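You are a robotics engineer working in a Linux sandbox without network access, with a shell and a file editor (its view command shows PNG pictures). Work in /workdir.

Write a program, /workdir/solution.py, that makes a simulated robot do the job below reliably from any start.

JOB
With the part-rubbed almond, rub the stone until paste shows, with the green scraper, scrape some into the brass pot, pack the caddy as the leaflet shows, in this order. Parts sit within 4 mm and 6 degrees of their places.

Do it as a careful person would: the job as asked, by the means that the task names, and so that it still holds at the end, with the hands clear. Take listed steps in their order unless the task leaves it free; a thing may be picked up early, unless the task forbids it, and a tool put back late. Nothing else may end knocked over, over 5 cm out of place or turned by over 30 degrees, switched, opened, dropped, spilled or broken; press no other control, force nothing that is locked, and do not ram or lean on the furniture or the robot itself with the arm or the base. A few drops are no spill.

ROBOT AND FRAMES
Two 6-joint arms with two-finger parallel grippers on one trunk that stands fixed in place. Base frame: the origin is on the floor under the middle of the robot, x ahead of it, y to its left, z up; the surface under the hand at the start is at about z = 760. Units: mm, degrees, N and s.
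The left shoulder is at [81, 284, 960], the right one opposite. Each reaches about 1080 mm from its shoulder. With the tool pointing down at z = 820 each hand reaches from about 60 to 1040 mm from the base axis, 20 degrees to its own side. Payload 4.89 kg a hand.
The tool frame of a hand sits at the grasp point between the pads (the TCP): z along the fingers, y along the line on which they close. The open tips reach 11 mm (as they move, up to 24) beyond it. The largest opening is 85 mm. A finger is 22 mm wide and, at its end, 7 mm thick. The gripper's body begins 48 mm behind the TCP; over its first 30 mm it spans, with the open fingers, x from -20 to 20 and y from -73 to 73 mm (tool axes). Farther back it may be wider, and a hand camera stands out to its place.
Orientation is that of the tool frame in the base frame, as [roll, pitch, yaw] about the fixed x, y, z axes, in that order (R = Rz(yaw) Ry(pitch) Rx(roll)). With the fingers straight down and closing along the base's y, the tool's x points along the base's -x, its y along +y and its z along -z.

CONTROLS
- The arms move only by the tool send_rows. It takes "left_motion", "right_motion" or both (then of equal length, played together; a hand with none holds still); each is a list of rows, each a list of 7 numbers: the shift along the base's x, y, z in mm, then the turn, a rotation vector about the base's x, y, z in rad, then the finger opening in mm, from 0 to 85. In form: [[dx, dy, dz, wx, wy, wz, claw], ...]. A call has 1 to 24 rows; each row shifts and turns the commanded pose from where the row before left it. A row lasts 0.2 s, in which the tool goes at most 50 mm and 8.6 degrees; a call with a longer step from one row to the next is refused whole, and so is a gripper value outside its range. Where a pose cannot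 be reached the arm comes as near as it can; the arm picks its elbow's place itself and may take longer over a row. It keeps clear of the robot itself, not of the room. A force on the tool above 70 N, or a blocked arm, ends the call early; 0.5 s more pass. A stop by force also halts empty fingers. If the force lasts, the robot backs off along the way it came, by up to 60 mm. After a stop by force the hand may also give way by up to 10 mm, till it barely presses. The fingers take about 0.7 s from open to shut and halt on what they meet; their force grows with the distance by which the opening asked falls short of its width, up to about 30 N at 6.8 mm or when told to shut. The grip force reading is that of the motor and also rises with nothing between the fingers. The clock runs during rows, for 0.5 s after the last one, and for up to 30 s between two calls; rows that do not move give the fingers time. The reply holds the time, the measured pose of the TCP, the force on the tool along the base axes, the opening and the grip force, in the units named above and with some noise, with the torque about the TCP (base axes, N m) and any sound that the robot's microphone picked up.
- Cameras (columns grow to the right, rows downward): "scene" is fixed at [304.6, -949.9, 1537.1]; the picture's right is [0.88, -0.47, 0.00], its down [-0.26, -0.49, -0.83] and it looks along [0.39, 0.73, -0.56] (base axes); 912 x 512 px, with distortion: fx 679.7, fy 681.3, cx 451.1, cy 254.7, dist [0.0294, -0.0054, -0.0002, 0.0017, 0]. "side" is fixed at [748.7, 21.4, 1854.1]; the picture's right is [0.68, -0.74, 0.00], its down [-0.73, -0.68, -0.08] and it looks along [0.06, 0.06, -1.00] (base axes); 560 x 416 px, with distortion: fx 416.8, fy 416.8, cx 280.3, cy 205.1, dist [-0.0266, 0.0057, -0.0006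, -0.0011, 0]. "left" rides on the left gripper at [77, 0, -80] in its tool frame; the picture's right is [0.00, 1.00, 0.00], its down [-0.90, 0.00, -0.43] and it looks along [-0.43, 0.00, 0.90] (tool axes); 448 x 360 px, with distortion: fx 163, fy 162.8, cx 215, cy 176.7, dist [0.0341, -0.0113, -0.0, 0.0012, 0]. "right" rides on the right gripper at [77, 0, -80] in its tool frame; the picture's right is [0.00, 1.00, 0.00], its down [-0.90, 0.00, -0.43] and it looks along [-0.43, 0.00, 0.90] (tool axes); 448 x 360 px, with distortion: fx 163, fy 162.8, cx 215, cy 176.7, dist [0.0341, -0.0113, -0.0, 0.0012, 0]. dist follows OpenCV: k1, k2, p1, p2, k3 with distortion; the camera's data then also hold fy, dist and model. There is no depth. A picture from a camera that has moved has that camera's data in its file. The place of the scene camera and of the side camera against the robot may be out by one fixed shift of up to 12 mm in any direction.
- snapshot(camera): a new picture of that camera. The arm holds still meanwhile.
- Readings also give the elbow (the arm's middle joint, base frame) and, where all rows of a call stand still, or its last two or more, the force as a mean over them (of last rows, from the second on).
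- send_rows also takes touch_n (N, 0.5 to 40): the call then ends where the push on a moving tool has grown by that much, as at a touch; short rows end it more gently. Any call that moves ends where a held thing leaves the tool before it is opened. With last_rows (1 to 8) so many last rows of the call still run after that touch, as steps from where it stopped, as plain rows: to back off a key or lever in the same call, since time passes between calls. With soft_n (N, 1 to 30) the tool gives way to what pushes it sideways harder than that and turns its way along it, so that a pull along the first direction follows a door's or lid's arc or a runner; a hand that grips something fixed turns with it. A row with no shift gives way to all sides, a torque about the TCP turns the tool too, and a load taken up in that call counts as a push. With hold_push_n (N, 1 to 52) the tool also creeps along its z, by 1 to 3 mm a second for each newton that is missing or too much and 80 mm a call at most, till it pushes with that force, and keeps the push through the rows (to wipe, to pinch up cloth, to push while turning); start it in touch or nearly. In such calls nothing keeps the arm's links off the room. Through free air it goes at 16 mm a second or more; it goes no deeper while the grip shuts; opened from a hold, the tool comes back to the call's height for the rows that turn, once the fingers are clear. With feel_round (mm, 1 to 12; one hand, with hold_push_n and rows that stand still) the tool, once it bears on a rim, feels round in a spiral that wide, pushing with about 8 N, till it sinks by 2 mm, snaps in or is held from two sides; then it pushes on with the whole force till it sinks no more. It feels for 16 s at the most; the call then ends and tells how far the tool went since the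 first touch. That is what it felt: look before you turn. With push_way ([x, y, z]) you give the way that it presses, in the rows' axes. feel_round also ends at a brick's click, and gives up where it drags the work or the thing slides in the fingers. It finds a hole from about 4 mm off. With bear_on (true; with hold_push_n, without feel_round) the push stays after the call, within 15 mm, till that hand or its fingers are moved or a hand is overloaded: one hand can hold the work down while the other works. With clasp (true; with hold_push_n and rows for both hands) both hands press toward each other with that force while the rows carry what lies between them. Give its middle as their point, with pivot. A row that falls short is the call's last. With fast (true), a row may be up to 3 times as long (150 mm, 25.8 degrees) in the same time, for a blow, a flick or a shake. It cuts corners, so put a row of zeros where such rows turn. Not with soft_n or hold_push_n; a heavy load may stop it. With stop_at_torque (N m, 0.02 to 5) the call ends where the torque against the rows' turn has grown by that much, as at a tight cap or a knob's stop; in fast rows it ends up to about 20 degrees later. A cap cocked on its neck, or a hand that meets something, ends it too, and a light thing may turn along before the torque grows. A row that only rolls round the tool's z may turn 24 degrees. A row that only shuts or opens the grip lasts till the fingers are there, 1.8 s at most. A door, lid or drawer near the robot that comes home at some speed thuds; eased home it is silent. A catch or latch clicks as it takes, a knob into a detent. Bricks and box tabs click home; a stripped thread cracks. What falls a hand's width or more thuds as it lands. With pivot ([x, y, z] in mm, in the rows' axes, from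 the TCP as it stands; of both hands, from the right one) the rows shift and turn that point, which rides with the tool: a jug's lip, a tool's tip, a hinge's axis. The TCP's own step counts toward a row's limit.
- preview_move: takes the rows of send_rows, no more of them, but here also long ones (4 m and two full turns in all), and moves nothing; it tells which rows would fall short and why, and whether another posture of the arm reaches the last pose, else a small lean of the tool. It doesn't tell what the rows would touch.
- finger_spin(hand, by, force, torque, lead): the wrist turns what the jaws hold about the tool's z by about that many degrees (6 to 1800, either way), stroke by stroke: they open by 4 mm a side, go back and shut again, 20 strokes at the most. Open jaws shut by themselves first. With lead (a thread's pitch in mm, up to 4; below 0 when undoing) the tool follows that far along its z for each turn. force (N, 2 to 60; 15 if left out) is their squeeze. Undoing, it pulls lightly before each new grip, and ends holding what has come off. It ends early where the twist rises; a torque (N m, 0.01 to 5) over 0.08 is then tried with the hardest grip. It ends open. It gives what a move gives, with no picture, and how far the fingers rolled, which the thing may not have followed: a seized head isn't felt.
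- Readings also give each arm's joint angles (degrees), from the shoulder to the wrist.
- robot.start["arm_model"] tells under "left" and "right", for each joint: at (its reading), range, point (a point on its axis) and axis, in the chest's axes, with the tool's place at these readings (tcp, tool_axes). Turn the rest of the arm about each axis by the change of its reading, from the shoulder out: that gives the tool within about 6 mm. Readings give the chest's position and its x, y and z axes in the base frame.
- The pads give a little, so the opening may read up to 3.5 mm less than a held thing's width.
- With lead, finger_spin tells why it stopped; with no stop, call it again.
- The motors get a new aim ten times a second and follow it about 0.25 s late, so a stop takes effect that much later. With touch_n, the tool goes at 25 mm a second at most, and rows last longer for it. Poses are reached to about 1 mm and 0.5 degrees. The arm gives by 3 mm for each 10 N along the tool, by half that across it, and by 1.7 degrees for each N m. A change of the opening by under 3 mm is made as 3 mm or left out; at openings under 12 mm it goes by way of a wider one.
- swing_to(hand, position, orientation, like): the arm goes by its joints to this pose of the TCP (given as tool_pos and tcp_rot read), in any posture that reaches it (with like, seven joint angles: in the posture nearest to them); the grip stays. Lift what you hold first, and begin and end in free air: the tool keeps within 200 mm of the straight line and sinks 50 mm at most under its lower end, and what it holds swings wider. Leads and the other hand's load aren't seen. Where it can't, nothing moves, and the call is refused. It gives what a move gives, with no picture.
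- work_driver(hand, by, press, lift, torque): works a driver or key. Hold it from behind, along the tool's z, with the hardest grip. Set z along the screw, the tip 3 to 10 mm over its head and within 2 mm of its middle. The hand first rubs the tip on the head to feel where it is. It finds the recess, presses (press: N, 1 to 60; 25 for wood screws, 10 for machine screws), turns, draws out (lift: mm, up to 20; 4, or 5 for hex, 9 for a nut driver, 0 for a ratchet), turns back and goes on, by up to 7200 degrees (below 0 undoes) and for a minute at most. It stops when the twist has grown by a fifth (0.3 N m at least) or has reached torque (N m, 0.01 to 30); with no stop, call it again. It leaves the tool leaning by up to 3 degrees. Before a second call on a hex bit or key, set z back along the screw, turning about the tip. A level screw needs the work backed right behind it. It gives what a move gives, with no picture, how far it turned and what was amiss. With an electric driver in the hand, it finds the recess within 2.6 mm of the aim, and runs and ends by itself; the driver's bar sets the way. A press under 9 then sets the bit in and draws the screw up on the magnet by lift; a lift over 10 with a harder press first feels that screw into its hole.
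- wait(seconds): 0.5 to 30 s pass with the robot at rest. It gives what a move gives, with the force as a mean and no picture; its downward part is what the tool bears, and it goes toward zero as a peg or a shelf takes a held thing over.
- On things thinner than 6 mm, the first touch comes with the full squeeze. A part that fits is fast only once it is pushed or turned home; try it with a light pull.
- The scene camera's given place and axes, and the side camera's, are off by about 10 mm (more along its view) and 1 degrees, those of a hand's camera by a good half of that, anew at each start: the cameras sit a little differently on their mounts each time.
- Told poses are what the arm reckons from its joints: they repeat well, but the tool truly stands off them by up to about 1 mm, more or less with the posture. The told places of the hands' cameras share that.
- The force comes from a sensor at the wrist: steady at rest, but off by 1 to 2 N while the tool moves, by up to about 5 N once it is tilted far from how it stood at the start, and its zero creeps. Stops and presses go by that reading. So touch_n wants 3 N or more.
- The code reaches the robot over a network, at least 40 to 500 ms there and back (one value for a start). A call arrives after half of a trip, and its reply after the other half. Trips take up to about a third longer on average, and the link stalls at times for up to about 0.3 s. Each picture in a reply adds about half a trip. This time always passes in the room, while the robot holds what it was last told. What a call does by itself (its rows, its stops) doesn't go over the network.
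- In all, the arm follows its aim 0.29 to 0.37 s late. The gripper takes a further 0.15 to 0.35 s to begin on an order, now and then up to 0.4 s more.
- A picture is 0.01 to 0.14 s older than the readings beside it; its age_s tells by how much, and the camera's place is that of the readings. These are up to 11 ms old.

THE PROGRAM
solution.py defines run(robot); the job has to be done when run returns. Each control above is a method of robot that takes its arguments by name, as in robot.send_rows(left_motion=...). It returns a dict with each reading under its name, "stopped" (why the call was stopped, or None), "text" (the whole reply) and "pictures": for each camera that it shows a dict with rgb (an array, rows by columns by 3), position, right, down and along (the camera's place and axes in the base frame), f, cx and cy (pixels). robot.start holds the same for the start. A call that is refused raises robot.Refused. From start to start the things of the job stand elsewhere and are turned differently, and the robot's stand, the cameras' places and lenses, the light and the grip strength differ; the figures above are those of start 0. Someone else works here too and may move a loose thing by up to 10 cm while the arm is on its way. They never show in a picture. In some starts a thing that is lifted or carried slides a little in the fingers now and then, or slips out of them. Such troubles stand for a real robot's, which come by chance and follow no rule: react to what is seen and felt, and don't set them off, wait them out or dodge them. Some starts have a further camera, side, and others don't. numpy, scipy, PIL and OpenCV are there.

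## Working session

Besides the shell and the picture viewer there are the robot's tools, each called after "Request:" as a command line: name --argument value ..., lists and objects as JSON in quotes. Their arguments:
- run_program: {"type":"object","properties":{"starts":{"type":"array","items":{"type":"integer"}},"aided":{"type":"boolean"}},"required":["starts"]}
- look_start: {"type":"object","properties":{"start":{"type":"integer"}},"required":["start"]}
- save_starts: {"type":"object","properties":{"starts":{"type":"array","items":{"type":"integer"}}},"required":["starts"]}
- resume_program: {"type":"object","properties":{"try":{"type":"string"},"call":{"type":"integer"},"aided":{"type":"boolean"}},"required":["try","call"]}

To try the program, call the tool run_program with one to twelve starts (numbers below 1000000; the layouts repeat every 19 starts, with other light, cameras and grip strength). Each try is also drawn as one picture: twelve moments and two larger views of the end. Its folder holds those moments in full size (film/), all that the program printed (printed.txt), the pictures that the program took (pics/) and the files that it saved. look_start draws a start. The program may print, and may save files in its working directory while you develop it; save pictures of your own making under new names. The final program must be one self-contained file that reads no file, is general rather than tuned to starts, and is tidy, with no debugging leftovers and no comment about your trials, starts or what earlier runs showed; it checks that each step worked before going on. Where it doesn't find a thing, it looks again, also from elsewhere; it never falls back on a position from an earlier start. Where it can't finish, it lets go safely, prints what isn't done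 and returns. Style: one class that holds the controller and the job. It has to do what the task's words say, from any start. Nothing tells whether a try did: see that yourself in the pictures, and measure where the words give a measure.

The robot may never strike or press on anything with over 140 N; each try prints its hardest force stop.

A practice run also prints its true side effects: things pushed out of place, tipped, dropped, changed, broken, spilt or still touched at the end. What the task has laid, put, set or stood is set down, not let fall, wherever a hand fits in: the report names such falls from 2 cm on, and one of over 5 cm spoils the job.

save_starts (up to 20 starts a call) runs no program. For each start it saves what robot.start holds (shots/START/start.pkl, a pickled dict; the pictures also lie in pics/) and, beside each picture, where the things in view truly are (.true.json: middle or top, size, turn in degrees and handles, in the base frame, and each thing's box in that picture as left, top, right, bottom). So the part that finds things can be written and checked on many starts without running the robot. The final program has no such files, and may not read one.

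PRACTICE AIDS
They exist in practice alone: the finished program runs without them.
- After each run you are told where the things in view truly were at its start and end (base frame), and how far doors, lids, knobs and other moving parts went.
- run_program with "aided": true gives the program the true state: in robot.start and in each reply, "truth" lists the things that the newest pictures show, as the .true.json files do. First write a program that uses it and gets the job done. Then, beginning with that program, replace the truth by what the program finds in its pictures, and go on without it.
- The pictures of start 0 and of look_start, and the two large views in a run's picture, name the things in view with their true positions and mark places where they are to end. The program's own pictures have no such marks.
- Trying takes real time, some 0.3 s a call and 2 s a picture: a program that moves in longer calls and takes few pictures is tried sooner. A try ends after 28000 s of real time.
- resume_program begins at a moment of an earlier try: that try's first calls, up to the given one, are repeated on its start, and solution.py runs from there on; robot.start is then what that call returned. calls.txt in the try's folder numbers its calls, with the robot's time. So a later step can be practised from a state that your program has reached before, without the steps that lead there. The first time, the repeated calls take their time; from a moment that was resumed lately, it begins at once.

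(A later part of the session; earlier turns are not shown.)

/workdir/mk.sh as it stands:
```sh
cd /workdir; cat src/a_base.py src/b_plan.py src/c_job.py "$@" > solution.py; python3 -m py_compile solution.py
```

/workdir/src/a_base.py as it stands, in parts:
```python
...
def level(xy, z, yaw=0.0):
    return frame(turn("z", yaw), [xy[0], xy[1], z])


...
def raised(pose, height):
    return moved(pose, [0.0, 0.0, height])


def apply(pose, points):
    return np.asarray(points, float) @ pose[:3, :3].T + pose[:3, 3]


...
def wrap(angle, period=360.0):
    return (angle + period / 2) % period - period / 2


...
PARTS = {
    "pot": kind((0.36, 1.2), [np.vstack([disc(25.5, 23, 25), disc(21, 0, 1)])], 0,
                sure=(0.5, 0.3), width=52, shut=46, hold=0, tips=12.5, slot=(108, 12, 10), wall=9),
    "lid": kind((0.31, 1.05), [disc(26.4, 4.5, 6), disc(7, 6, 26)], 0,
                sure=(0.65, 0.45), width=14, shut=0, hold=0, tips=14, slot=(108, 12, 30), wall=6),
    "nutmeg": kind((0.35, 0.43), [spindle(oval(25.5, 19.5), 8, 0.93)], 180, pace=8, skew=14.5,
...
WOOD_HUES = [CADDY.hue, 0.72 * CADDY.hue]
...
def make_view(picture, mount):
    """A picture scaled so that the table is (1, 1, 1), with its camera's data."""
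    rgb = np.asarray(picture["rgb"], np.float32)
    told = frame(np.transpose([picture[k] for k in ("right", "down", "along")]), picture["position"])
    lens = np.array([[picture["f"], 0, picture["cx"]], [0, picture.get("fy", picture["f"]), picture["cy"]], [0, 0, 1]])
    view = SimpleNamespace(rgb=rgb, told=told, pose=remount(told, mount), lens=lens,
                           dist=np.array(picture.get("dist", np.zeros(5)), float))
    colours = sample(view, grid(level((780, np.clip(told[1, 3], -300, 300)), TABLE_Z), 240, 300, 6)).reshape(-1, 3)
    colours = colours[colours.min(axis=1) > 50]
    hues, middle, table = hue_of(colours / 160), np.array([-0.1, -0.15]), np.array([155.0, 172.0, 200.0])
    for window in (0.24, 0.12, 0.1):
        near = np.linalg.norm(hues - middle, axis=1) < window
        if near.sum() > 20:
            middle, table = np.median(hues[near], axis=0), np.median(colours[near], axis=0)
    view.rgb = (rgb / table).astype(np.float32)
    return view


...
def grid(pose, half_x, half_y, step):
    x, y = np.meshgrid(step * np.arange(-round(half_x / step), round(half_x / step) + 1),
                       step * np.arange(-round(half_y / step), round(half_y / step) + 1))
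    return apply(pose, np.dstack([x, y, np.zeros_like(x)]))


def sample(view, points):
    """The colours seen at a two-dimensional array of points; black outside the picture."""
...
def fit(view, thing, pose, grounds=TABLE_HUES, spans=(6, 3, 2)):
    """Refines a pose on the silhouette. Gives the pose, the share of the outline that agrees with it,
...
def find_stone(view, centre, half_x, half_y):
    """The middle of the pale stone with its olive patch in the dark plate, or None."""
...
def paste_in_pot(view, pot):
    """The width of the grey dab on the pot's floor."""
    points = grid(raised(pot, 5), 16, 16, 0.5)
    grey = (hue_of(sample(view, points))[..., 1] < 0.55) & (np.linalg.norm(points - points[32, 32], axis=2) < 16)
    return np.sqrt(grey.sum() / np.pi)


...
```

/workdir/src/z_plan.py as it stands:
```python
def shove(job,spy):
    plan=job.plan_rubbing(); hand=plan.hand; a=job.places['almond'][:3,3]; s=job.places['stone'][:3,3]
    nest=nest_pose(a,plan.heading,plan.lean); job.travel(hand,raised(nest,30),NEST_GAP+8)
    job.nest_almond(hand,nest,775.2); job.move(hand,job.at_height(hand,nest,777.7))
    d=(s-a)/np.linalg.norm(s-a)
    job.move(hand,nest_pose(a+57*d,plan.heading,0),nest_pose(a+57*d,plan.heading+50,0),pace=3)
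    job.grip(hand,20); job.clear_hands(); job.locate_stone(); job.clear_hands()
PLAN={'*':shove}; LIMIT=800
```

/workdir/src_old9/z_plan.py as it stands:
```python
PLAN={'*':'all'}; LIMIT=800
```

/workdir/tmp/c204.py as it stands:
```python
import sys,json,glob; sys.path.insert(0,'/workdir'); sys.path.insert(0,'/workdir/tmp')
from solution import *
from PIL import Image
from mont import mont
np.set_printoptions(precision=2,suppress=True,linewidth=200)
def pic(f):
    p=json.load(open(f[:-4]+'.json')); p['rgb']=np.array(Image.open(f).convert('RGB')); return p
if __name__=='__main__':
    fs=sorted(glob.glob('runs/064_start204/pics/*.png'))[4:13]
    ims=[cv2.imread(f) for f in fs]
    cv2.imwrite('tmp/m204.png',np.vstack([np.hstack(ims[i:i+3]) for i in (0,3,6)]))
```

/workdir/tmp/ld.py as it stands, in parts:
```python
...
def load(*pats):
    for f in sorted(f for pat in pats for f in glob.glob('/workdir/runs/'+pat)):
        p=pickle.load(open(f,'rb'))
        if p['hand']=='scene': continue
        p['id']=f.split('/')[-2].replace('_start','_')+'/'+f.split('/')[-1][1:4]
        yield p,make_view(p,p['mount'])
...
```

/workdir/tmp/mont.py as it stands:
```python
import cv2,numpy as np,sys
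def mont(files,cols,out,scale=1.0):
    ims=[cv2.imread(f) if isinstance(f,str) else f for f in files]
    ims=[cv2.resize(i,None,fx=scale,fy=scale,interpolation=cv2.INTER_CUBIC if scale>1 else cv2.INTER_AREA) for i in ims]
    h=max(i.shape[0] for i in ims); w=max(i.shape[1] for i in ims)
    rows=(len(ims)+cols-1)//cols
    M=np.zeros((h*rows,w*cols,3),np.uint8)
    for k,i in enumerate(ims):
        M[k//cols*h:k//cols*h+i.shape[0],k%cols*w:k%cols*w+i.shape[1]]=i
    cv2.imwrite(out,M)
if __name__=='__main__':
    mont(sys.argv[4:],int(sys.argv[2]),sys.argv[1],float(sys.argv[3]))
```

Request:
run_program --starts '[1000,1001,1002,1003,1004,1005,1006,1007,1008,1009,1010,1011]'

```text
start 1000: the program ran to its end; ended at 764 s after 343 calls; force stops 0; side effects: none; picture: runs/072_start1000/film.png
truly, at the start (base frame, mm): part-rubbed almond middle [806.0, -218.0, 779.0], turned 145.0 degrees; rubbing stone middle [809.0, -204.0, 769.0], turned -93.0 degrees; green scraper middle [518.0, 16.0, 767.0], turned 95.0 degrees; brass pot middle [716.0, -367.0, 773.0], turned -85.0 degrees; teak caddy middle [561.0, -224.0, 769.0], turned -99.0 degrees; face-pack spatula middle [527.0, -519.0, 764.0], turned 95.0 degrees; sandalwood stick middle [608.0, 44.0, 768.0], turned 6.0 degrees; turmeric root middle [605.0, 128.0, 767.0], turned -15.0 degrees; nutmeg middle [582.0, 177.0, 769.0], turned 13.0 degrees; pot lid middle [620.0, -447.0, 773.0], turned -91.0 degrees; almond middle [711.0, 151.0, 764.0], turned 28.0 degrees; almond middle [700.0, 4.0, 764.0], turned -52.0 degrees; almond middle [737.0, 67.0, 768.0], turned 103.0 degrees; wide steel bowl middle [753.0, 63.0, 776.0], turned -92.0 degrees; almond middle [756.0, 79.0, 768.0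], turned 78.0 degrees; almond middle [752.0, 49.0, 768.0], turned -72.0 degrees
truly, at the end (base frame, mm): part-rubbed almond middle [796.0, -238.0, 779.0], turned 149.0 degrees; rubbing stone middle [812.0, -205.0, 769.0], turned -93.0 degrees; green scraper middle [576.0, -147.0, 777.0], turned -98.0 degrees; brass pot middle [557.0, -334.0, 783.0], turned -84.0 degrees; teak caddy middle [561.0, -224.0, 769.0], turned -99.0 degrees; face-pack spatula middle [613.0, -156.0, 774.0], turned -99.0 degrees; sandalwood stick middle [538.0, -125.0, 778.0], turned -99.0 degrees; turmeric root middle [524.0, -225.0, 777.0], turned -98.0 degrees; nutmeg middle [582.0, -269.0, 779.0], turned -100.0 degrees; pot lid middle [556.0, -334.0, 803.0], turned -91.0 degrees; small steel bowl middle [735.0, -466.0, 775.0], turned -92.0 degrees; teaspoon middle [741.0, -597.0, 767.0], turned -6.0 degrees; lid middle [784.0, -683.0, 800.0], turned -92.0 degrees; little glass jar middle [784.0, -683.0, 781.0], turned -92.0 degrees; sponge middle [738.0, -842.0, 776.0]; hand mirror middle [758.0, 388.0, 766.0], turned -84.0 degrees
Done.

start 1001: the program ran to its end; ended at 927 s after 365 calls; force stops 0; side effects: none; picture: runs/072_start1001/film.png
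truly, at the start (base frame, mm): part-rubbed almond middle [886.0, -120.0, 779.0], turned 136.0 degrees; rubbing stone middle [892.0, -106.0, 769.0], turned -102.0 degrees; green scraper middle [664.0, 46.0, 767.0], turned 155.0 degrees; brass pot middle [835.0, -297.0, 773.0], turned -98.0 degrees; teak caddy middle [643.0, -166.0, 769.0], turned -113.0 degrees; face-pack spatula middle [704.0, -491.0, 764.0], turned 0.0 degrees; sandalwood stick middle [676.0, 114.0, 768.0], turned 177.0 degrees; turmeric root middle [706.0, 183.0, 767.0], turned 5.0 degrees; nutmeg middle [699.0, 224.0, 769.0], turned -16.0 degrees; pot lid middle [699.0, -404.0, 773.0], turned -99.0 degrees; almond middle [790.0, 202.0, 764.0], turned 30.0 degrees; almond middle [820.0, 120.0, 768.0], turned 105.0 degrees; almond middle [838.0, 132.0, 768.0], turned 80.0 degrees; wide steel bowl middle [835.0, 116.0, 776.0], turned -90.0 degrees; small steel bowl middle [837.0, -414.0, 775.0], turned -90.0 degrees; almond middle [835.0, 102.0, 768.0], turned -70.0 degrees
truly, at the end (base frame, mm): part-rubbed almond middle [875.0, -137.0, 779.0], turned 139.0 degrees; rubbing stone middle [893.0, -106.0, 769.0], turned -102.0 degrees; green scraper middle [676.0, -94.0, 777.0], turned -112.0 degrees; brass pot middle [612.0, -270.0, 783.0], turned -99.0 degrees; teak caddy middle [643.0, -166.0, 769.0], turned -113.0 degrees; face-pack spatula middle [709.0, -113.0, 774.0], turned -112.0 degrees; sandalwood stick middle [647.0, -63.0, 778.0], turned 67.0 degrees; turmeric root middle [607.0, -155.0, 777.0], turned -113.0 degrees; nutmeg middle [653.0, -214.0, 779.0], turned -114.0 degrees; pot lid middle [612.0, -270.0, 803.0], turned -99.0 degrees; right table drawer middle [669.0, -474.0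, 645.0], slid to 0.0 (shut 0.0, open 300.0)
truly, parts that move: right table drawer slides from 0 (shut) to 300 (open) mm: 0 at the start, 0 to 0 on the way, 0 at the end
Done.

start 1002: the program ran to its end; ended at 875 s after 377 calls; force stops 0; side effects: none; picture: runs/072_start1002/film.png
truly, at the start (base frame, mm): part-rubbed almond middle [924.0, -33.0, 779.0], turned 116.0 degrees; rubbing stone middle [934.0, -22.0, 769.0], turned -122.0 degrees; green scraper middle [645.0, 119.0, 767.0], turned 168.0 degrees; brass pot middle [808.0, -229.0, 773.0], turned -96.0 degrees; teak caddy middle [675.0, -73.0, 769.0], turned -89.0 degrees; face-pack spatula middle [703.0, -404.0, 764.0], turned 4.0 degrees; sandalwood stick middle [652.0, 184.0, 768.0], turned 178.0 degrees; turmeric root middle [688.0, 270.0, 767.0], turned 11.0 degrees; nutmeg middle [720.0, 310.0, 769.0], turned 12.0 degrees; pot lid middle [703.0, -315.0, 773.0], turned -95.0 degrees; small steel bowl middle [872.0, -322.0, 775.0], turned -88.0 degrees; almond middle [811.0, 292.0, 764.0], turned 32.0 degrees; almond middle [843.0, 210.0, 768.0], turned 107.0 degrees; wide steel bowl middle [858.0, 207.0, 776.0], turned -88.0 degrees; almond middle [861.0, 223.0, 768.0], turned 82.0 degrees; almond middle [810.0, 145.0, 764.0], turned -48.0 degrees
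truly, at the end (base frame, mm): part-rubbed almond middle [904.0, -46.0, 779.0], turned 121.0 degrees; rubbing stone middle [934.0, -22.0, 769.0], turned -123.0 degrees; green scraper middle [676.0, 6.0, 777.0], turned -89.0 degrees; brass pot middle [688.0, -182.0, 783.0], turned -96.0 degrees; teak caddy middle [675.0, -73.0, 769.0], turned -89.0 degrees; face-pack spatula middle [714.0, 2.0, 774.0], turned -89.0 degrees; sandalwood stick middle [636.0, 23.0, 778.0], turned 91.0 degrees; turmeric root middle [638.0, -78.0, 777.0], turned -89.0 degrees; nutmeg middle [703.0, -114.0, 779.0], turned -90.0 degrees; pot lid middle [688.0, -182.0, 803.0], turned -94.0 degrees
truly, parts that move: right table drawer slides from 0 (shut) to 300 (open) mm: 0 at the start, 0 to 0 on the way, 0 at the end; left table drawer slides from 0 (shut) to 300 (open) mm: 0 at the start, 0 to 0 on the way, 0 at the end
Done.

start 1003: the program ran to its end; ended at 836 s after 408 calls; force stops 0; side effects: none; picture: runs/072_start1003/film.png
truly, at the start (base frame, mm): part-rubbed almond middle [853.0, -51.0, 779.0], turned 141.0 degrees; rubbing stone middle [857.0, -37.0, 769.0], turned -97.0 degrees; green scraper middle [602.0, 102.0, 767.0], turned -179.0 degrees; brass pot middle [791.0, -257.0, 773.0], turned -93.0 degrees; teak caddy middle [673.0, -91.0, 769.0], turned -93.0 degrees; face-pack spatula middle [603.0, -411.0, 764.0], turned -61.0 degrees; sandalwood stick middle [693.0, 171.0, 768.0], turned 13.0 degrees; turmeric root middle [692.0, 232.0, 767.0], turned -21.0 degrees; nutmeg middle [677.0, 284.0, 769.0], turned -14.0 degrees; pot lid middle [631.0, -293.0, 773.0], turned -86.0 degrees; almond middle [787.0, 278.0, 764.0],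 turned 27.0 degrees; almond middle [774.0, 130.0, 764.0], turned -53.0 degrees; small steel bowl middle [803.0, -340.0, 775.0], turned -93.0 degrees; almond middle [812.0, 193.0, 768.0], turned 102.0 degrees; wide steel bowl middle [828.0, 189.0, 776.0], turned -93.0 degrees; almond middle [827.0, 175.0, 768.0], turned -73.0 degrees
truly, at the end (base frame, mm): part-rubbed almond middle [843.0, -70.0, 779.0], turned 144.0 degrees; rubbing stone middle [859.0, -38.0, 769.0], turned -97.0 degrees; green scraper middle [680.0, -13.0, 777.0], turned -92.0 degrees; brass pot middle [681.0, -200.0, 783.0], turned -93.0 degrees; teak caddy middle [673.0, -91.0, 769.0], turned -93.0 degrees; face-pack spatula middle [717.0, -19.0, 774.0], turned -92.0 degrees; sandalwood stick middle [640.0, 7.0, 778.0], turned -93.0 degrees; turmeric root middle [637.0, -95.0, 777.0], turned -92.0 degrees; nutmeg middle [699.0, -132.0, 779.0], turned -93.0 degrees; pot lid middle [681.0, -199.0, 803.0], turned -86.0 degrees; sponge middle [801.0, -715.0, 776.0]; lid middle [848.0, -557.0, 800.0], turned -93.0 degrees; right table drawer middle [632.0, -392.0, 645.0], slid to 0.0 (shut 0.0, open 300.0); little glass jar middle [848.0, -557.0, 781.0], turned -93.0 degrees; teaspoon middle [807.0, -470.0, 767.0], turned -7.0 degrees
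truly, parts that move: right table drawer slides from 0 (shut) to 300 (open) mm: 0 at the start, 0 to 0 on the way, 0 at the end
Trying to pack the pot: the pot slipped out of the fingers
Done.

start 1004: the program ran to its end; ended at 1035 s after 454 calls; force stops 0; side effects: none; picture: runs/072_start1004/film.png
truly, at the start (base frame, mm): part-rubbed almond middle [932.0, -37.0, 779.0], turned 136.0 degrees; rubbing stone middle [937.0, -23.0, 769.0], turned -102.0 degrees; green scraper middle [684.0, 168.0, 767.0], turned 6.0 degrees; brass pot middle [832.0, -174.0, 773.0], turned -98.0 degrees; teak caddy middle [709.0, -25.0, 769.0], turned -87.0 degrees; face-pack spatula middle [728.0, -348.0, 764.0], turned 178.0 degrees; sandalwood stick middle [717.0, 234.0, 768.0], turned 22.0 degrees; turmeric root middle [744.0, 306.0, 767.0], turned 9.0 degrees; nutmeg middle [682.0, 335.0, 769.0], turned 18.0 degrees; pot lid middle [733.0, -227.0, 773.0], turned -93.0 degrees; almond middle [822.0, 331.0, 764.0], turned 30.0 degrees; almond middle [818.0, 183.0, 764.0], turned -50.0 degrees; almond middle [852.0, 248.0, 768.0], turned 105.0 degrees; wide steel bowl middle [867.0, 245.0, 776.0], turned -90.0 degrees; almond middle [870.0, 261.0, 768.0], turned 80.0 degrees; almond middle [868.0, 231.0, 768.0], turned -70.0 degrees
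truly, at the end (base frame, mm): part-rubbed almond middle [916.0, -53.0, 779.0], turned 139.0 degrees; rubbing stone middle [936.0, -23.0, 769.0], turned -104.0 degrees; green scraper middle [706.0, 53.0, 777.0], turned -87.0 degrees; brass pot middle [726.0, -132.0, 783.0], turned -102.0 degrees; teak caddy middle [709.0, -25.0, 769.0], turned -87.0 degrees; face-pack spatula middle [746.0, 52.0, 774.0], turned -87.0 degrees; sandalwood stick middle [667.0, 68.0, 778.0], turned -87.0 degrees; turmeric root middle [671.0, -31.0, 777.0], turned -87.0 degrees; nutmeg middle [738.0, -65.0, 779.0], turned -88.0 degrees; pot lid middle [726.0, -132.0, 803.0], turned -93.0 degrees
truly, parts that move: right table drawer slides from 0 (shut) to 300 (open) mm: 0 at the start, 0 to 0 on the way, 0 at the end; left table drawer slides from 0 (shut) to 300 (open) mm: 0 at the start, 0 to 0 on the way, 0 at the end
Trying to scrape paste into the pot: the scraper slipped out of the fingers
Done.

start 1005: the program ran to its end; ended at 792 s after 349 calls; force stops 0; side effects: none; picture: runs/072_start1005/film.png
truly, at the start (base frame, mm): part-rubbed almond middle [789.0, -202.0, 779.0], turned 149.0 degrees; rubbing stone middle [791.0, -188.0, 769.0], turned -89.0 degrees; green scraper middle [529.0, -42.0, 767.0], turned 14.0 degrees; brass pot middle [690.0, -403.0, 773.0], turned -92.0 degrees; teak caddy middle [582.0, -246.0, 769.0], turned -97.0 degrees; face-pack spatula middle [504.0, -569.0, 764.0], turned -110.0 degrees; sandalwood stick middle [592.0, 52.0, 768.0], turned 8.0 degrees; turmeric root middle [601.0, 101.0, 767.0], turned -5.0 degrees; nutmeg middle [579.0, 169.0, 769.0], turned -4.0 degrees; pot lid middle [584.0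, -474.0, 773.0], turned -89.0 degrees; almond middle [713.0, 121.0, 764.0], turned 26.0 degrees; almond middle [737.0, 36.0, 768.0], turned 101.0 degrees; almond middle [699.0, -26.0, 764.0], turned -54.0 degrees; small steel bowl middle [720.0, -497.0, 775.0], turned -94.0 degrees; wide steel bowl middle [753.0, 32.0, 776.0], turned -94.0 degrees; almond middle [757.0, 47.0, 768.0], turned 76.0 degrees
truly, at the end (base frame, mm): part-rubbed almond middle [779.0, -223.0, 779.0], turned 152.0 degrees; rubbing stone middle [792.0, -189.0, 769.0], turned -89.0 degrees; green scraper middle [595.0, -166.0, 777.0], turned -97.0 degrees; brass pot middle [580.0, -354.0, 783.0], turned -92.0 degrees; teak caddy middle [582.0, -245.0, 769.0], turned -97.0 degrees; face-pack spatula middle [632.0, -176.0, 774.0], turned -97.0 degrees; sandalwood stick middle [559.0, -146.0, 778.0], turned -98.0 degrees; turmeric root middle [546.0, -244.0, 777.0], turned -96.0 degrees; nutmeg middle [605.0, -289.0, 779.0], turned -98.0 degrees; pot lid middle [580.0, -354.0, 803.0], turned -91.0 degrees; small steel bowl middle [720.0, -497.0, 775.0], turned -94.0 degrees; teaspoon middle [722.0, -628.0, 767.0], turned -8.0 degrees; lid middle [761.0, -715.0, 800.0], turned -94.0 degrees; little glass jar middle [761.0, -715.0, 781.0], turned -94.0 degrees; sponge middle [711.0, -872.0, 776.0]
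Trying to pack the lid: the lid slipped out of the fingers
Done.

start 1006: the program ran to its end; ended at 771 s after 360 calls; force stops 0; side effects: none; picture: runs/072_start1006/film.png
truly, at the start (base frame, mm): part-rubbed almond middle [904.0, -157.0, 779.0], turned 144.0 degrees; rubbing stone middle [908.0, -142.0, 769.0], turned -94.0 degrees; green scraper middle [713.0, 49.0, 767.0], turned 1.0 degrees; brass pot middle [876.0, -283.0, 773.0], turned -103.0 degrees; teak caddy middle [720.0, -130.0, 769.0], turned -87.0 degrees; face-pack spatula middle [720.0, -485.0, 764.0], turned -96.0 degrees; sandalwood stick middle [734.0, 108.0, 768.0], turned 149.0 degrees; turmeric root middle [728.0, 168.0, 767.0], turned -7.0 degrees; nutmeg middle [735.0, 241.0, 769.0], turned -13.0 degrees; pot lid middle [724.0, -365.0, 773.0], turned -100.0 degrees; almond middle [826.0, 212.0, 764.0], turned 31.0 degrees; almond middle [823.0, 65.0, 764.0], turned -49.0 degrees; almond middle [857.0, 130.0, 768.0], turned 106.0 degrees; wide steel bowl middle [872.0, 127.0, 776.0], turned -89.0 degrees; left table drawer middle [704.0, 164.0, 645.0], slid to 0.0 (shut 0.0, open 300.0); almond middle [875.0, 143.0, 768.0], turned 81.0 degrees
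truly, at the end (base frame, mm): part-rubbed almond middle [893.0, -174.0, 779.0], turned 148.0 degrees; rubbing stone middle [909.0, -142.0, 769.0], turned -94.0 degrees; green scraper middle [719.0, -50.0, 777.0], turned -87.0 degrees; brass pot middle [738.0, -237.0, 783.0], turned -103.0 degrees; teak caddy middle [721.0, -130.0, 769.0], turned -87.0 degrees; face-pack spatula middle [758.0, -54.0, 774.0], turned -87.0 degrees; sandalwood stick middle [680.0, -35.0, 778.0], turned 92.0 degrees; turmeric root middle [685.0, -136.0, 777.0], turned -88.0 degrees; nutmeg middle [754.0, -167.0, 779.0], turned -89.0 degrees; pot lid middle [738.0, -237.0, 803.0], turned -101.0 degrees; right table drawer middle [714.0, -466.0, 645.0], slid to 0.0 (shut 0.0, open 300.0)
truly, parts that move: left table drawer slides from 0 (shut) to 300 (open) mm: 0 at the start, 0 to 0 on the way, 0 at the end; right table drawer slides from 0 (shut) to 300 (open) mm: 0 at the start, 0 to 0 on the way, 0 at the end
Done.

start 1007: the program ran to its end; ended at 909 s after 408 calls; force stops 0; side effects: none; picture: runs/072_start1007/film.png
truly, at the start (base frame, mm): part-rubbed almond middle [961.0, 70.0, 779.0], turned 171.0 degrees; rubbing stone middle [958.0, 85.0, 769.0], turned -67.0 degrees; green scraper middle [708.0, 241.0, 767.0], turned 0.0 degrees; brass pot middle [893.0, -111.0, 773.0], turned -72.0 degrees; teak caddy middle [707.0, 11.0, 769.0], turned -106.0 degrees; face-pack spatula middle [695.0, -299.0, 764.0], turned 83.0 degrees; sandalwood stick middle [670.0, 304.0, 768.0], turned 15.0 degrees; turmeric root middle [709.0, 370.0, 767.0], turned 26.0 degrees; nutmeg middle [697.0, 415.0, 769.0], turned -7.0 degrees; pot lid middle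 [798.0, -243.0, 773.0], turned -61.0 degrees; almond middle [832.0, 394.0, 764.0], turned 33.0 degrees; almond middle [865.0, 313.0, 768.0], turned 108.0 degrees; small steel bowl middle [905.0, -219.0, 775.0], turned -87.0 degrees; hand mirror middle [861.0, 635.0, 766.0], turned -79.0 degrees; almond middle [883.0, 326.0, 768.0], turned 83.0 degrees; wide steel bowl middle [881.0, 310.0, 776.0], turned -87.0 degrees
truly, at the end (base frame, mm): part-rubbed almond middle [964.0, 120.0, 779.0], turned 173.0 degrees; rubbing stone middle [957.0, 88.0, 769.0], turned -76.0 degrees; green scraper middle [730.0, 86.0, 777.0], turned -105.0 degrees; brass pot middle [689.0, -97.0, 783.0], turned -72.0 degrees; teak caddy middle [707.0, 10.0, 769.0], turned -106.0 degrees; face-pack spatula middle [767.0, 70.0, 774.0], turned -106.0 degrees; sandalwood stick middle [697.0, 111.0, 778.0], turned -106.0 degrees; turmeric root middle [671.0, 16.0, 777.0], turned -106.0 degrees; nutmeg middle [723.0, -36.0, 779.0], turned -106.0 degrees; pot lid middle [690.0, -96.0, 803.0], turned -62.0 degrees
Done.

start 1008: the program ran to its end; ended at 992 s after 438 calls; force stops 0; side effects: none; picture: runs/072_start1008/film.png
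truly, at the start (base frame, mm): part-rubbed almond middle [973.0, 1.0, 779.0], turned 157.0 degrees; rubbing stone middle [974.0, 16.0, 769.0], turned -81.0 degrees; green scraper middle [736.0, 148.0, 767.0], turned -174.0 degrees; brass pot middle [899.0, -197.0, 773.0], turned -91.0 degrees; teak caddy middle [758.0, -52.0, 769.0], turned -90.0 degrees; face-pack spatula middle [769.0, -372.0, 764.0], turned 163.0 degrees; sandalwood stick middle [716.0, 233.0, 768.0], turned -10.0 degrees; turmeric root middle [742.0, 297.0, 767.0], turned 19.0 degrees; nutmeg middle [722.0, 349.0, 769.0], turned 7.0 degrees; pot lid middle [848.0, -283.0, 773.0], turned -81.0 degrees; almond middle [856.0, 332.0, 764.0], turned 36.0 degrees; almond middle [867.0, 185.0, 764.0], turned -44.0 degrees; almond middle [895.0, 253.0, 768.0], turned 111.0 degrees; left table drawer middle [739.0, 272.0, 645.0], slid to 0.0 (shut 0.0, open 300.0); wide steel bowl middle [910.0, 251.0, 776.0], turned -84.0 degrees; almond middle [912.0, 237.0, 768.0], turned -64.0 degrees
truly, at the end (base frame, mm): part-rubbed almond middle [983.0, 47.0, 779.0], turned 162.0 degrees; rubbing stone middle [970.0, 16.0, 769.0], turned -90.0 degrees; green scraper middle [724.0, 27.0, 777.0], turned -90.0 degrees; brass pot middle [732.0, -160.0, 783.0], turned -92.0 degrees; teak caddy middle [721.0, -52.0, 769.0], turned -90.0 degrees; face-pack spatula middle [762.0, 23.0, 774.0], turned -90.0 degrees; sandalwood stick middle [685.0, 44.0, 778.0], turned -91.0 degrees; turmeric root middle [684.0, -55.0, 777.0], turned -90.0 degrees; nutmeg middle [749.0, -92.0, 779.0], turned -91.0 degrees; pot lid middle [733.0, -160.0, 803.0], turned -81.0 degrees
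truly, parts that move: left table drawer slides from 0 (shut) to 300 (open) mm: 0 at the start, 0 to 0 on the way, 0 at the end
Trying to rub the stone: the stone creeps away under the fingertips
Done.

start 1009: the program ran to its end; ended at 790 s after 363 calls; force stops 0; side effects: none; picture: runs/072_start1009/film.png
truly, at the start (base frame, mm): part-rubbed almond middle [874.0, -19.0, 779.0], turned -175.0 degrees; rubbing stone middle [868.0, -6.0, 769.0], turned -53.0 degrees; green scraper middle [632.0, 135.0, 767.0], turned -14.0 degrees; brass pot middle [783.0, -191.0, 773.0], turned -80.0 degrees; teak caddy middle [608.0, -102.0, 769.0], turned 71.0 degrees; face-pack spatula middle [721.0, -397.0, 764.0], turned -4.0 degrees; sandalwood stick middle [646.0, 201.0, 768.0], turned 11.0 degrees; turmeric root middle [590.0, 239.0, 767.0], turned 23.0 degrees; nutmeg middle [620.0, 296.0, 769.0], turned -27.0 degrees; pot lid middle [687.0, -313.0, 773.0], turned -86.0 degrees; small steel bowl middle [849.0, -316.0, 775.0], turned -83.0 degrees; almond middle [732.0, 291.0, 764.0], turned 37.0 degrees; teaspoon middle [874.0, -444.0, 767.0], turned 3.0 degrees; almond middle [771.0, 212.0, 768.0], turned 112.0 degrees; almond middle [744.0, 144.0, 764.0], turned -43.0 degrees; wide steel bowl middle [787.0, 210.0, 776.0], turned -83.0 degrees
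truly, at the end (base frame, mm): part-rubbed almond middle [876.0, -38.0, 779.0], turned -172.0 degrees; rubbing stone middle [866.0, -6.0, 769.0], turned -53.0 degrees; green scraper middle [581.0, -175.0, 777.0], turned 71.0 degrees; brass pot middle [630.0, 5.0, 783.0], turned -79.0 degrees; teak caddy middle [608.0, -102.0, 769.0], turned 71.0 degrees; face-pack spatula middle [545.0, -159.0, 774.0], turned 71.0 degrees; sandalwood stick middle [612.0, -204.0, 778.0], turned 71.0 degrees; turmeric root middle [644.0, -109.0, 777.0], turned 72.0 degrees; nutmeg middle [594.0, -55.0, 779.0], turned 71.0 degrees; pot lid middle [631.0, 5.0, 803.0], turned -86.0 degrees; hand mirror middle [744.0, 532.0, 766.0], turned -75.0 degrees
Done.

start 1010: the program ran to its end; ended at 810 s after 370 calls; force stops 0; side effects: none; picture: runs/072_start1010/film.png
truly, at the start (base frame, mm): part-rubbed almond middle [887.0, -77.0, 779.0], turned 121.0 degrees; rubbing stone middle [896.0, -65.0, 769.0], turned -117.0 degrees; green scraper middle [672.0, 77.0, 767.0], turned 172.0 degrees; brass pot middle [805.0, -251.0, 773.0], turned -83.0 degrees; teak caddy middle [659.0, -120.0, 769.0], turned -106.0 degrees; face-pack spatula middle [574.0, -424.0, 764.0], turned -93.0 degrees; sandalwood stick middle [688.0, 165.0, 768.0], turned 15.0 degrees; turmeric root middle [704.0, 234.0, 767.0], turned -3.0 degrees; nutmeg middle [685.0, 288.0, 769.0], turned 12.0 degrees; pot lid middle [695.0, -333.0, 773.0], turned -84.0 degrees; small steel bowl middle [808.0, -370.0, 775.0], turned -95.0 degrees; teaspoon middle [807.0, -501.0, 767.0], turned -9.0 degrees; almond middle [798.0, 101.0, 764.0], turned -55.0 degrees; lid middle [845.0, -589.0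, 800.0], turned -95.0 degrees; right table drawer middle [636.0, -416.0, 645.0], slid to 0.0 (shut 0.0, open 300.0); little glass jar middle [845.0, -589.0, 781.0], turned -95.0 degrees
truly, at the end (base frame, mm): part-rubbed almond middle [866.0, -90.0, 779.0], turned 127.0 degrees; rubbing stone middle [894.0, -64.0, 769.0], turned -117.0 degrees; green scraper middle [683.0, -45.0, 777.0], turned -106.0 degrees; brass pot middle [640.0, -227.0, 783.0], turned -90.0 degrees; teak caddy middle [659.0, -120.0, 769.0], turned -106.0 degrees; face-pack spatula middle [719.0, -61.0, 774.0], turned -106.0 degrees; sandalwood stick middle [651.0, -18.0, 778.0], turned -107.0 degrees; turmeric root middle [624.0, -113.0, 777.0], turned -107.0 degrees; nutmeg middle [676.0, -166.0, 779.0], turned -107.0 degrees; pot lid middle [640.0, -227.0, 803.0], turned -84.0 degrees; sponge middle [792.0, -745.0, 776.0]; lid middle [845.0, -589.0, 800.0], turned -95.0 degrees; right table drawer middle [636.0, -416.0, 645.0], slid to 0.0 (shut 0.0, open 300.0); little glass jar middle [845.0, -589.0, 781.0], turned -95.0 degrees; teaspoon middle [807.0, -501.0, 767.0], turned -9.0 degrees
truly, parts that move: right table drawer slides from 0 (shut) to 300 (open) mm: 0 at the start, 0 to 0 on the way, 0 at the end
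Done.

start 1011: the program ran to its end; ended at 1022 s after 432 calls; force stops 0; side effects: none; picture: runs/072_start1011/film.png
truly, at the start (base frame, mm): part-rubbed almond middle [884.0, -7.0, 779.0], turned 166.0 degrees; rubbing stone middle [882.0, 8.0, 769.0], turned -72.0 degrees; green scraper middle [600.0, 193.0, 767.0], turned -10.0 degrees; brass pot middle [818.0, -152.0, 773.0], turned -70.0 degrees; teak caddy middle [613.0, -37.0, 769.0], turned -70.0 degrees; face-pack spatula middle [710.0, -356.0, 764.0], turned 107.0 degrees; sandalwood stick middle [592.0, 259.0, 768.0], turned 7.0 degrees; turmeric root middle [630.0, 319.0, 767.0], turned 33.0 degrees; nutmeg middle [639.0, 373.0, 769.0], turned 23.0 degrees; pot lid middle [661.0, -251.0, 773.0], turned -91.0 degrees; almond middle [749.0, 202.0, 764.0], turned -46.0 degrees; small steel bowl middle [832.0, -262.0, 775.0], turned -86.0 degrees; almond middle [745.0, 349.0, 764.0], turned 34.0 degrees; almond middle [780.0, 269.0, 768.0], turned 109.0 degrees; wide steel bowl middle [795.0, 266.0, 776.0], turned -86.0 degrees; almond middle [796.0, 252.0, 768.0], turned -66.0 degrees
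truly, at the end (base frame, mm): part-rubbed almond middle [878.0, -27.0, 779.0], turned 169.0 degrees; rubbing stone middle [879.0, 8.0, 769.0], turned -72.0 degrees; green scraper middle [589.0, 38.0, 777.0], turned -71.0 degrees; brass pot middle [660.0, -135.0, 783.0], turned -66.0 degrees; teak caddy middle [613.0, -37.0, 769.0], turned -70.0 degrees; face-pack spatula middle [626.0, 48.0, 774.0], turned -70.0 degrees; sandalwood stick middle [546.0, 41.0, 778.0], turned -71.0 degrees; turmeric root middle [580.0, -53.0, 777.0], turned -71.0 degrees; nutmeg middle [654.0, -64.0, 779.0], turned -70.0 degrees; pot lid middle [660.0, -135.0, 803.0], turned -92.0 degrees; hand mirror middle [768.0, 590.0, 766.0], turned -78.0 degrees; almond middle [745.0, 349.0, 764.0], turned 34.0 degrees
Trying to scrape paste into the pot: the blade did not meet the pot's floor
Done.
```

```bash
cd /workdir && cat > tmp/v72.py <<'E'
from c204 import *
# caddy, scraper, pot, spatula, sandalwood, turmeric, nutmeg, lid
E={1000:"561 -224 -99 576 -147 -98 557 -334 0 613 -156 -99 538 -125 -99 524 -225 -98 582 -269 -100 556 -334 0",
1001:"643 -166 -113 676 -94 -112 612 -270 0 709 -113 -112 647 -63 67 607 -155 -113 653 -214 -114 612 -270 0",
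1002:"675 -73 -89 676 6 -89 688 -182 0 714 2 -89 636 23 91 638 -78 -89 703 -114 -90 688 -182 0",
1003:"673 -91 -93 680 -13 -92 681 -200 0 717 -19 -92 640 7 -93 637 -95 -92 699 -132 -93 681 -199 0",
1004:"709 -25 -87 706 53 -87 726 -132 0 746 52 -87 667 68 -87 671 -31 -87 738 -65 -88 726 -132 0",
1005:"582 -245 -97 595 -166 -97 580 -354 0 632 -176 -97 559 -146 -98 546 -244 -96 605 -289 -98 580 -354 0",
1006:"721 -130 -87 719 -50 -87 738 -237 0 758 -54 -87 680 -35 92 685 -136 -88 754 -167 -89 738 -237 0",
1007:"707 10 -106 730 86 -105 689 -97 0 767 70 -106 697 111 -106 671 16 -106 723 -36 -106 690 -96 0",
1008:"721 -52 -90 724 27 -90 732 -160 0 762 23 -90 685 44 -91 684 -55 -90 749 -92 -91 733 -160 0",
1009:"608 -102 71 581 -175 71 630 5 0 545 -159 71 612 -204 71 644 -109 72 594 -55 71 631 5 0",
1010:"659 -120 -106 683 -45 -106 640 -227 0 719 -61 -106 651 -18 -107 624 -113 -107 676 -166 -107 640 -227 0",
1011:"613 -37 -70 589 38 -71 660 -135 0 626 48 -70 546 41 -71 580 -53 -71 654 -64 -70 660 -135 0"}
N='scraper pot spatula sandalwood turmeric nutmeg lid'.split()
ST={1000:(810,-204),1001:(892,-106),1002:(934,-22),1003:(857,-37),1004:(937,-23),1005:(791,-188),1006:(908,-142),1007:(958,85),1008:(974,16),1009:(868,-6),1010:(896,-65),1011:(882,8)}
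def rect(v,P,h,st): return np.clip(sample(v,grid(P,h,h,st))*[155,172,200],0,255).astype(np.uint8)[::-1,:,::-1].copy()
rows=[[],[],[]]
for s,t in E.items():
    a=np.array(t.split(),float).reshape(-1,3); C=level(a[0],760,a[0,2])
    d=[np.linalg.norm(apply(np.linalg.inv(C),[*p[:2],0])[:2]-PARTS[n].slot[:2]) for n,p in zip(N,a[1:])]
    y=[abs(wrap(p[2]-a[0,2],PARTS[n].period)) for n,p in zip(N,a[1:]) if PARTS[n].period]
    print(s,'max mm %.1f'%max(d),N[np.argmax(d)],'max deg',max(y))
    fs=[f for f in sorted(glob.glob(f'runs/072_start{s}/pics/*.png'))[14:]]; P=[json.load(open(f[:-4]+'.json')) for f in fs]
    slot=C@level((108,12),15); cand=[]; stones=[]
    for f,p in zip(fs,P):
        if np.linalg.norm(np.array(p['position'][:2])-slot[:2,3])<70:
            v=make_view(pic(f),np.zeros(6)); cand.append((paste_in_pot(v,raised(slot,-5))*(fit(v,PARTS['pot'],raised(slot,-5),WOOD_HUES,(10,4,2))[1]>0.2),rect(v,slot,45,0.65)))
        if np.linalg.norm(np.array(p['position'][:2])-ST[s])<220 and p['position'][2]>880:
            v=make_view(pic(f),np.zeros(6)); st=find_stone(v,level(ST[s],760),200,200)
            if st is not None: stones.append((p['position'][2],rect(v,st,69,1)))
    low=[i for i,x in enumerate(stones) if x[0]<921]
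    for r,im in zip(rows,(stones[0][1],stones[low[-1] if low else -1][1],max(cand,key=lambda c:c[0])[1])):
        cv2.putText(im,str(s),(2,12),0,0.4,(0,255,255),1); r.append(im)
mont([r[k] for h in (0,6) for r in rows for k in range(h,h+6)],6,'tmp/v72.png',1.4)
E
python3 tmp/v72.py
```

```text
1000 max mm 2.8 turmeric max deg 1.0
1001 max mm 1.2 scraper max deg 1.0
1002 max mm 1.6 nutmeg max deg 1.0
1003 max mm 2.3 turmeric max deg 1.0
1004 max mm 1.9 nutmeg max deg 1.0
1005 max mm 2.4 scraper max deg 1.0
1006 max mm 3.3 nutmeg max deg 2.0
1007 max mm 1.7 sandalwood max deg 1.0
1008 max mm 1.4 scraper max deg 1.0
1009 max mm 2.1 pot max deg 1.0
1010 max mm 1.8 spatula max deg 1.0
1011 max mm 1.4 nutmeg max deg 1.0
```

View /workdir/tmp/v72.png

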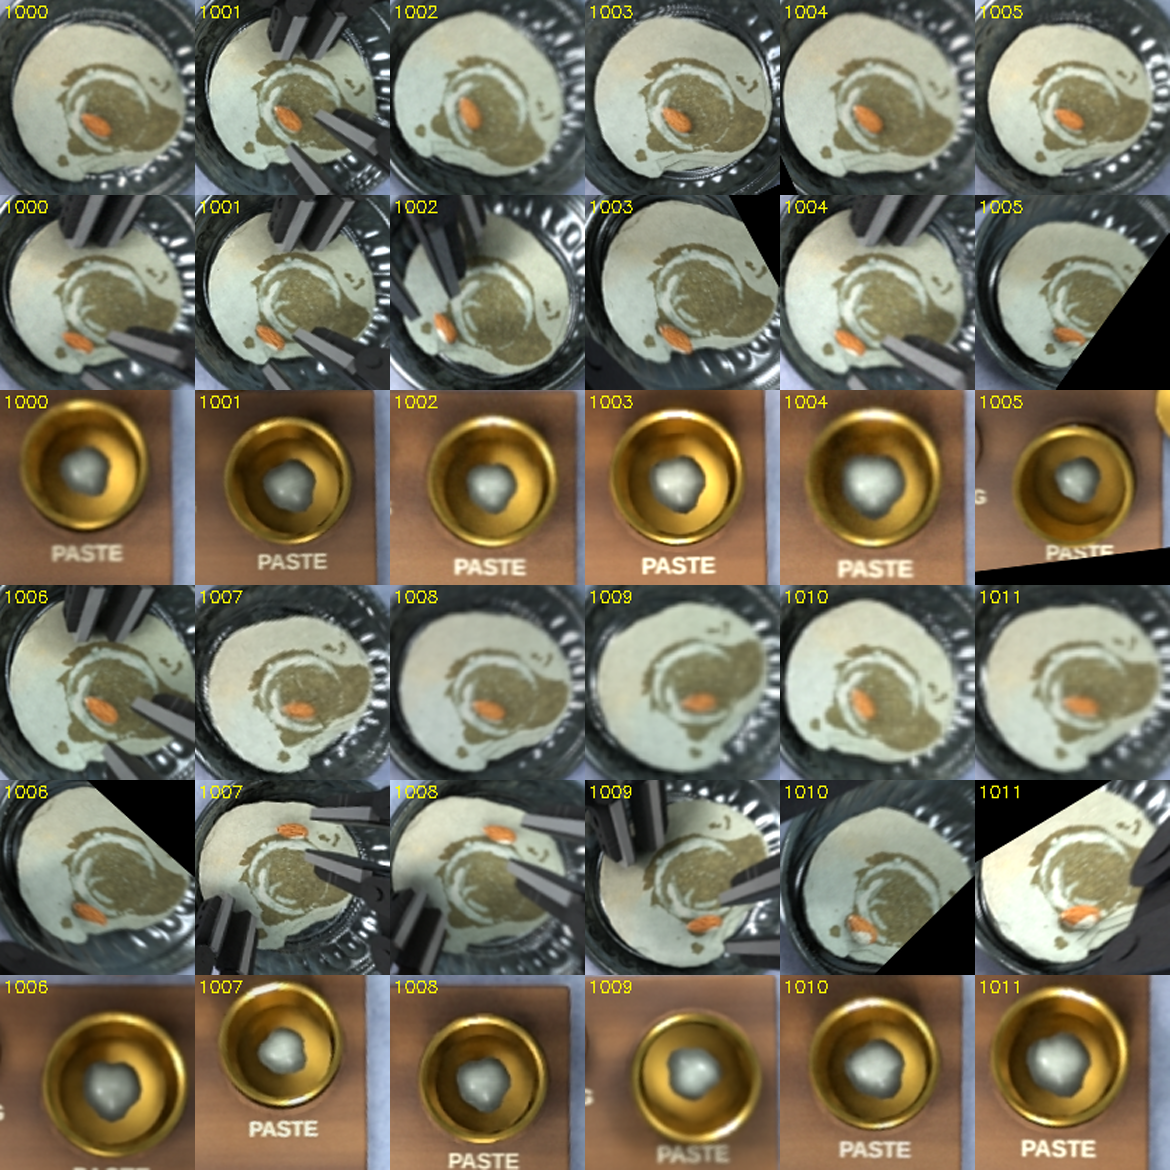

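```bash
cd /workdir && cat > tmp/ps.py <<'E'
from c204 import *
def rect(v,P,h,st): return np.clip(sample(v,grid(P,h,h,st))*[155,172,200],0,255).astype(np.uint8)[::-1,:,::-1].copy()
ims=[]
for s,c in ((1001,(892,-106)),(1003,(857,-37))):
    row=[]
    for f in sorted(glob.glob(f'runs/072_start{s}/pics/*.png'))[12:24]:
        p=pic(f)
        if np.linalg.norm(np.array(p['position'][:2])-c)<150:
            v=make_view(p,np.zeros(6)); im=rect(v,level(c,775),55,0.36); cv2.putText(im,f[-13:-4],(2,14),0,0.5,(0,255,255),1); row.append(im)
    ims+=(row+[row[-1]*0]*10)[:10]
mont(ims,5,'tmp/ps.png')
E
python3 tmp/ps.py; grep -l "" tmp/*.md tmp/*.txt 2>/dev/null; for f in $(grep -l paste_in_pot runs/0[2-4]*/log.txt | head -60); do echo $(echo $f | cut -d/ -f2) $(grep -m1 layout $f | cut -c1-18) $(grep paste_in_pot $f | awk '{printf "%d ",$2}'); done | awk '$4!="all" && $4!="pack"' | tr '\n' ';' | cut -c1-1500
```

```text
042_start11 layout 11 8 13;042_start14 layout 14 8 10;042_start2 layout 2 -8 13 4;042_start5 layout 5 8 13;043_start0 layout 0 12 13;043_start14 layout 14 12 16;043_start16 layout 16 12 14;043_start9 layout 9 12 15;044_start20 layout 1 -10 12 3;044_start22 layout 3 -10 14 3;044_start25 layout 6 -10 14 3;044_start27 layout 8 -10 15 3;044_start35 layout 16 -10 15 4;044_start37 layout 18 -10 15 0;045_start12 layout 12 <functio 6;045_start17 layout 17 <functio 0;045_start25 layout 6 <function 24;045_start37 layout 18 <functio 20;046_start38 layout 0 -4 9 4;046_start39 layout 1 -24 0 0 9 2;046_start40 layout 2 -4 7 4;046_start42 layout 4 -4 8 2;046_start43 layout 5 -4 11;046_start45 layout 7 -4 11 3;046_start47 layout 9 -4 9 3;046_start48 layout 10 -4 9 1;046_start49 layout 11 -4 7 2;046_start50 layout 12 -4 9 0;047_start39 layout 1 12 13;047_start51 layout 13 <functio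 1;047_start52 layout 14 <functio 4;047_start53 layout 15 <functio 3;047_start55 layout 17 <functio 1;047_start58 layout 1 12 13;049_start101 layout 6 40 23;049_start103 layout 8 40 23;049_start104 layout 9 40 25;049_start107 layout 12 40 0 0;049_start109 layout 14 40 24;
```

View /workdir/tmp/ps.png

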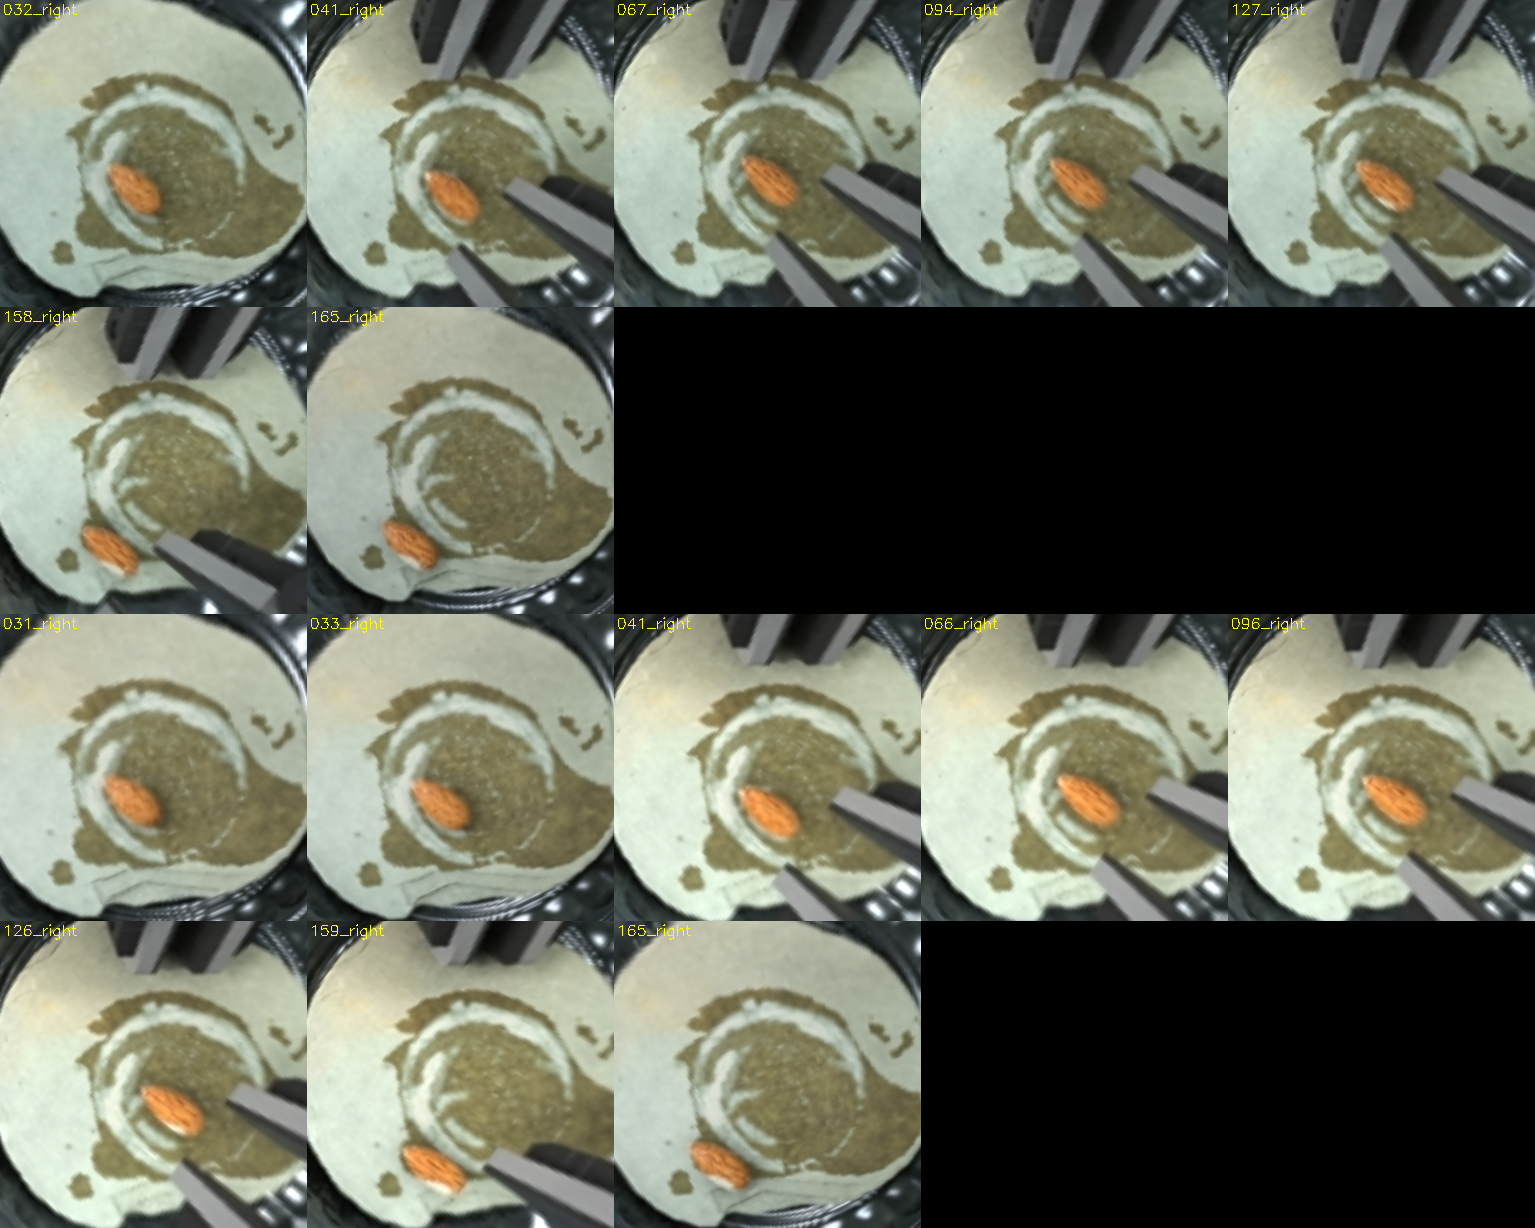

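```bash
cd /workdir && echo "PLAN={'*':160}; LIMIT=3000" > src/z_plan.py && sh mk.sh src/z_dbg.py src/z_plan.py
```

```text
(no output)
```

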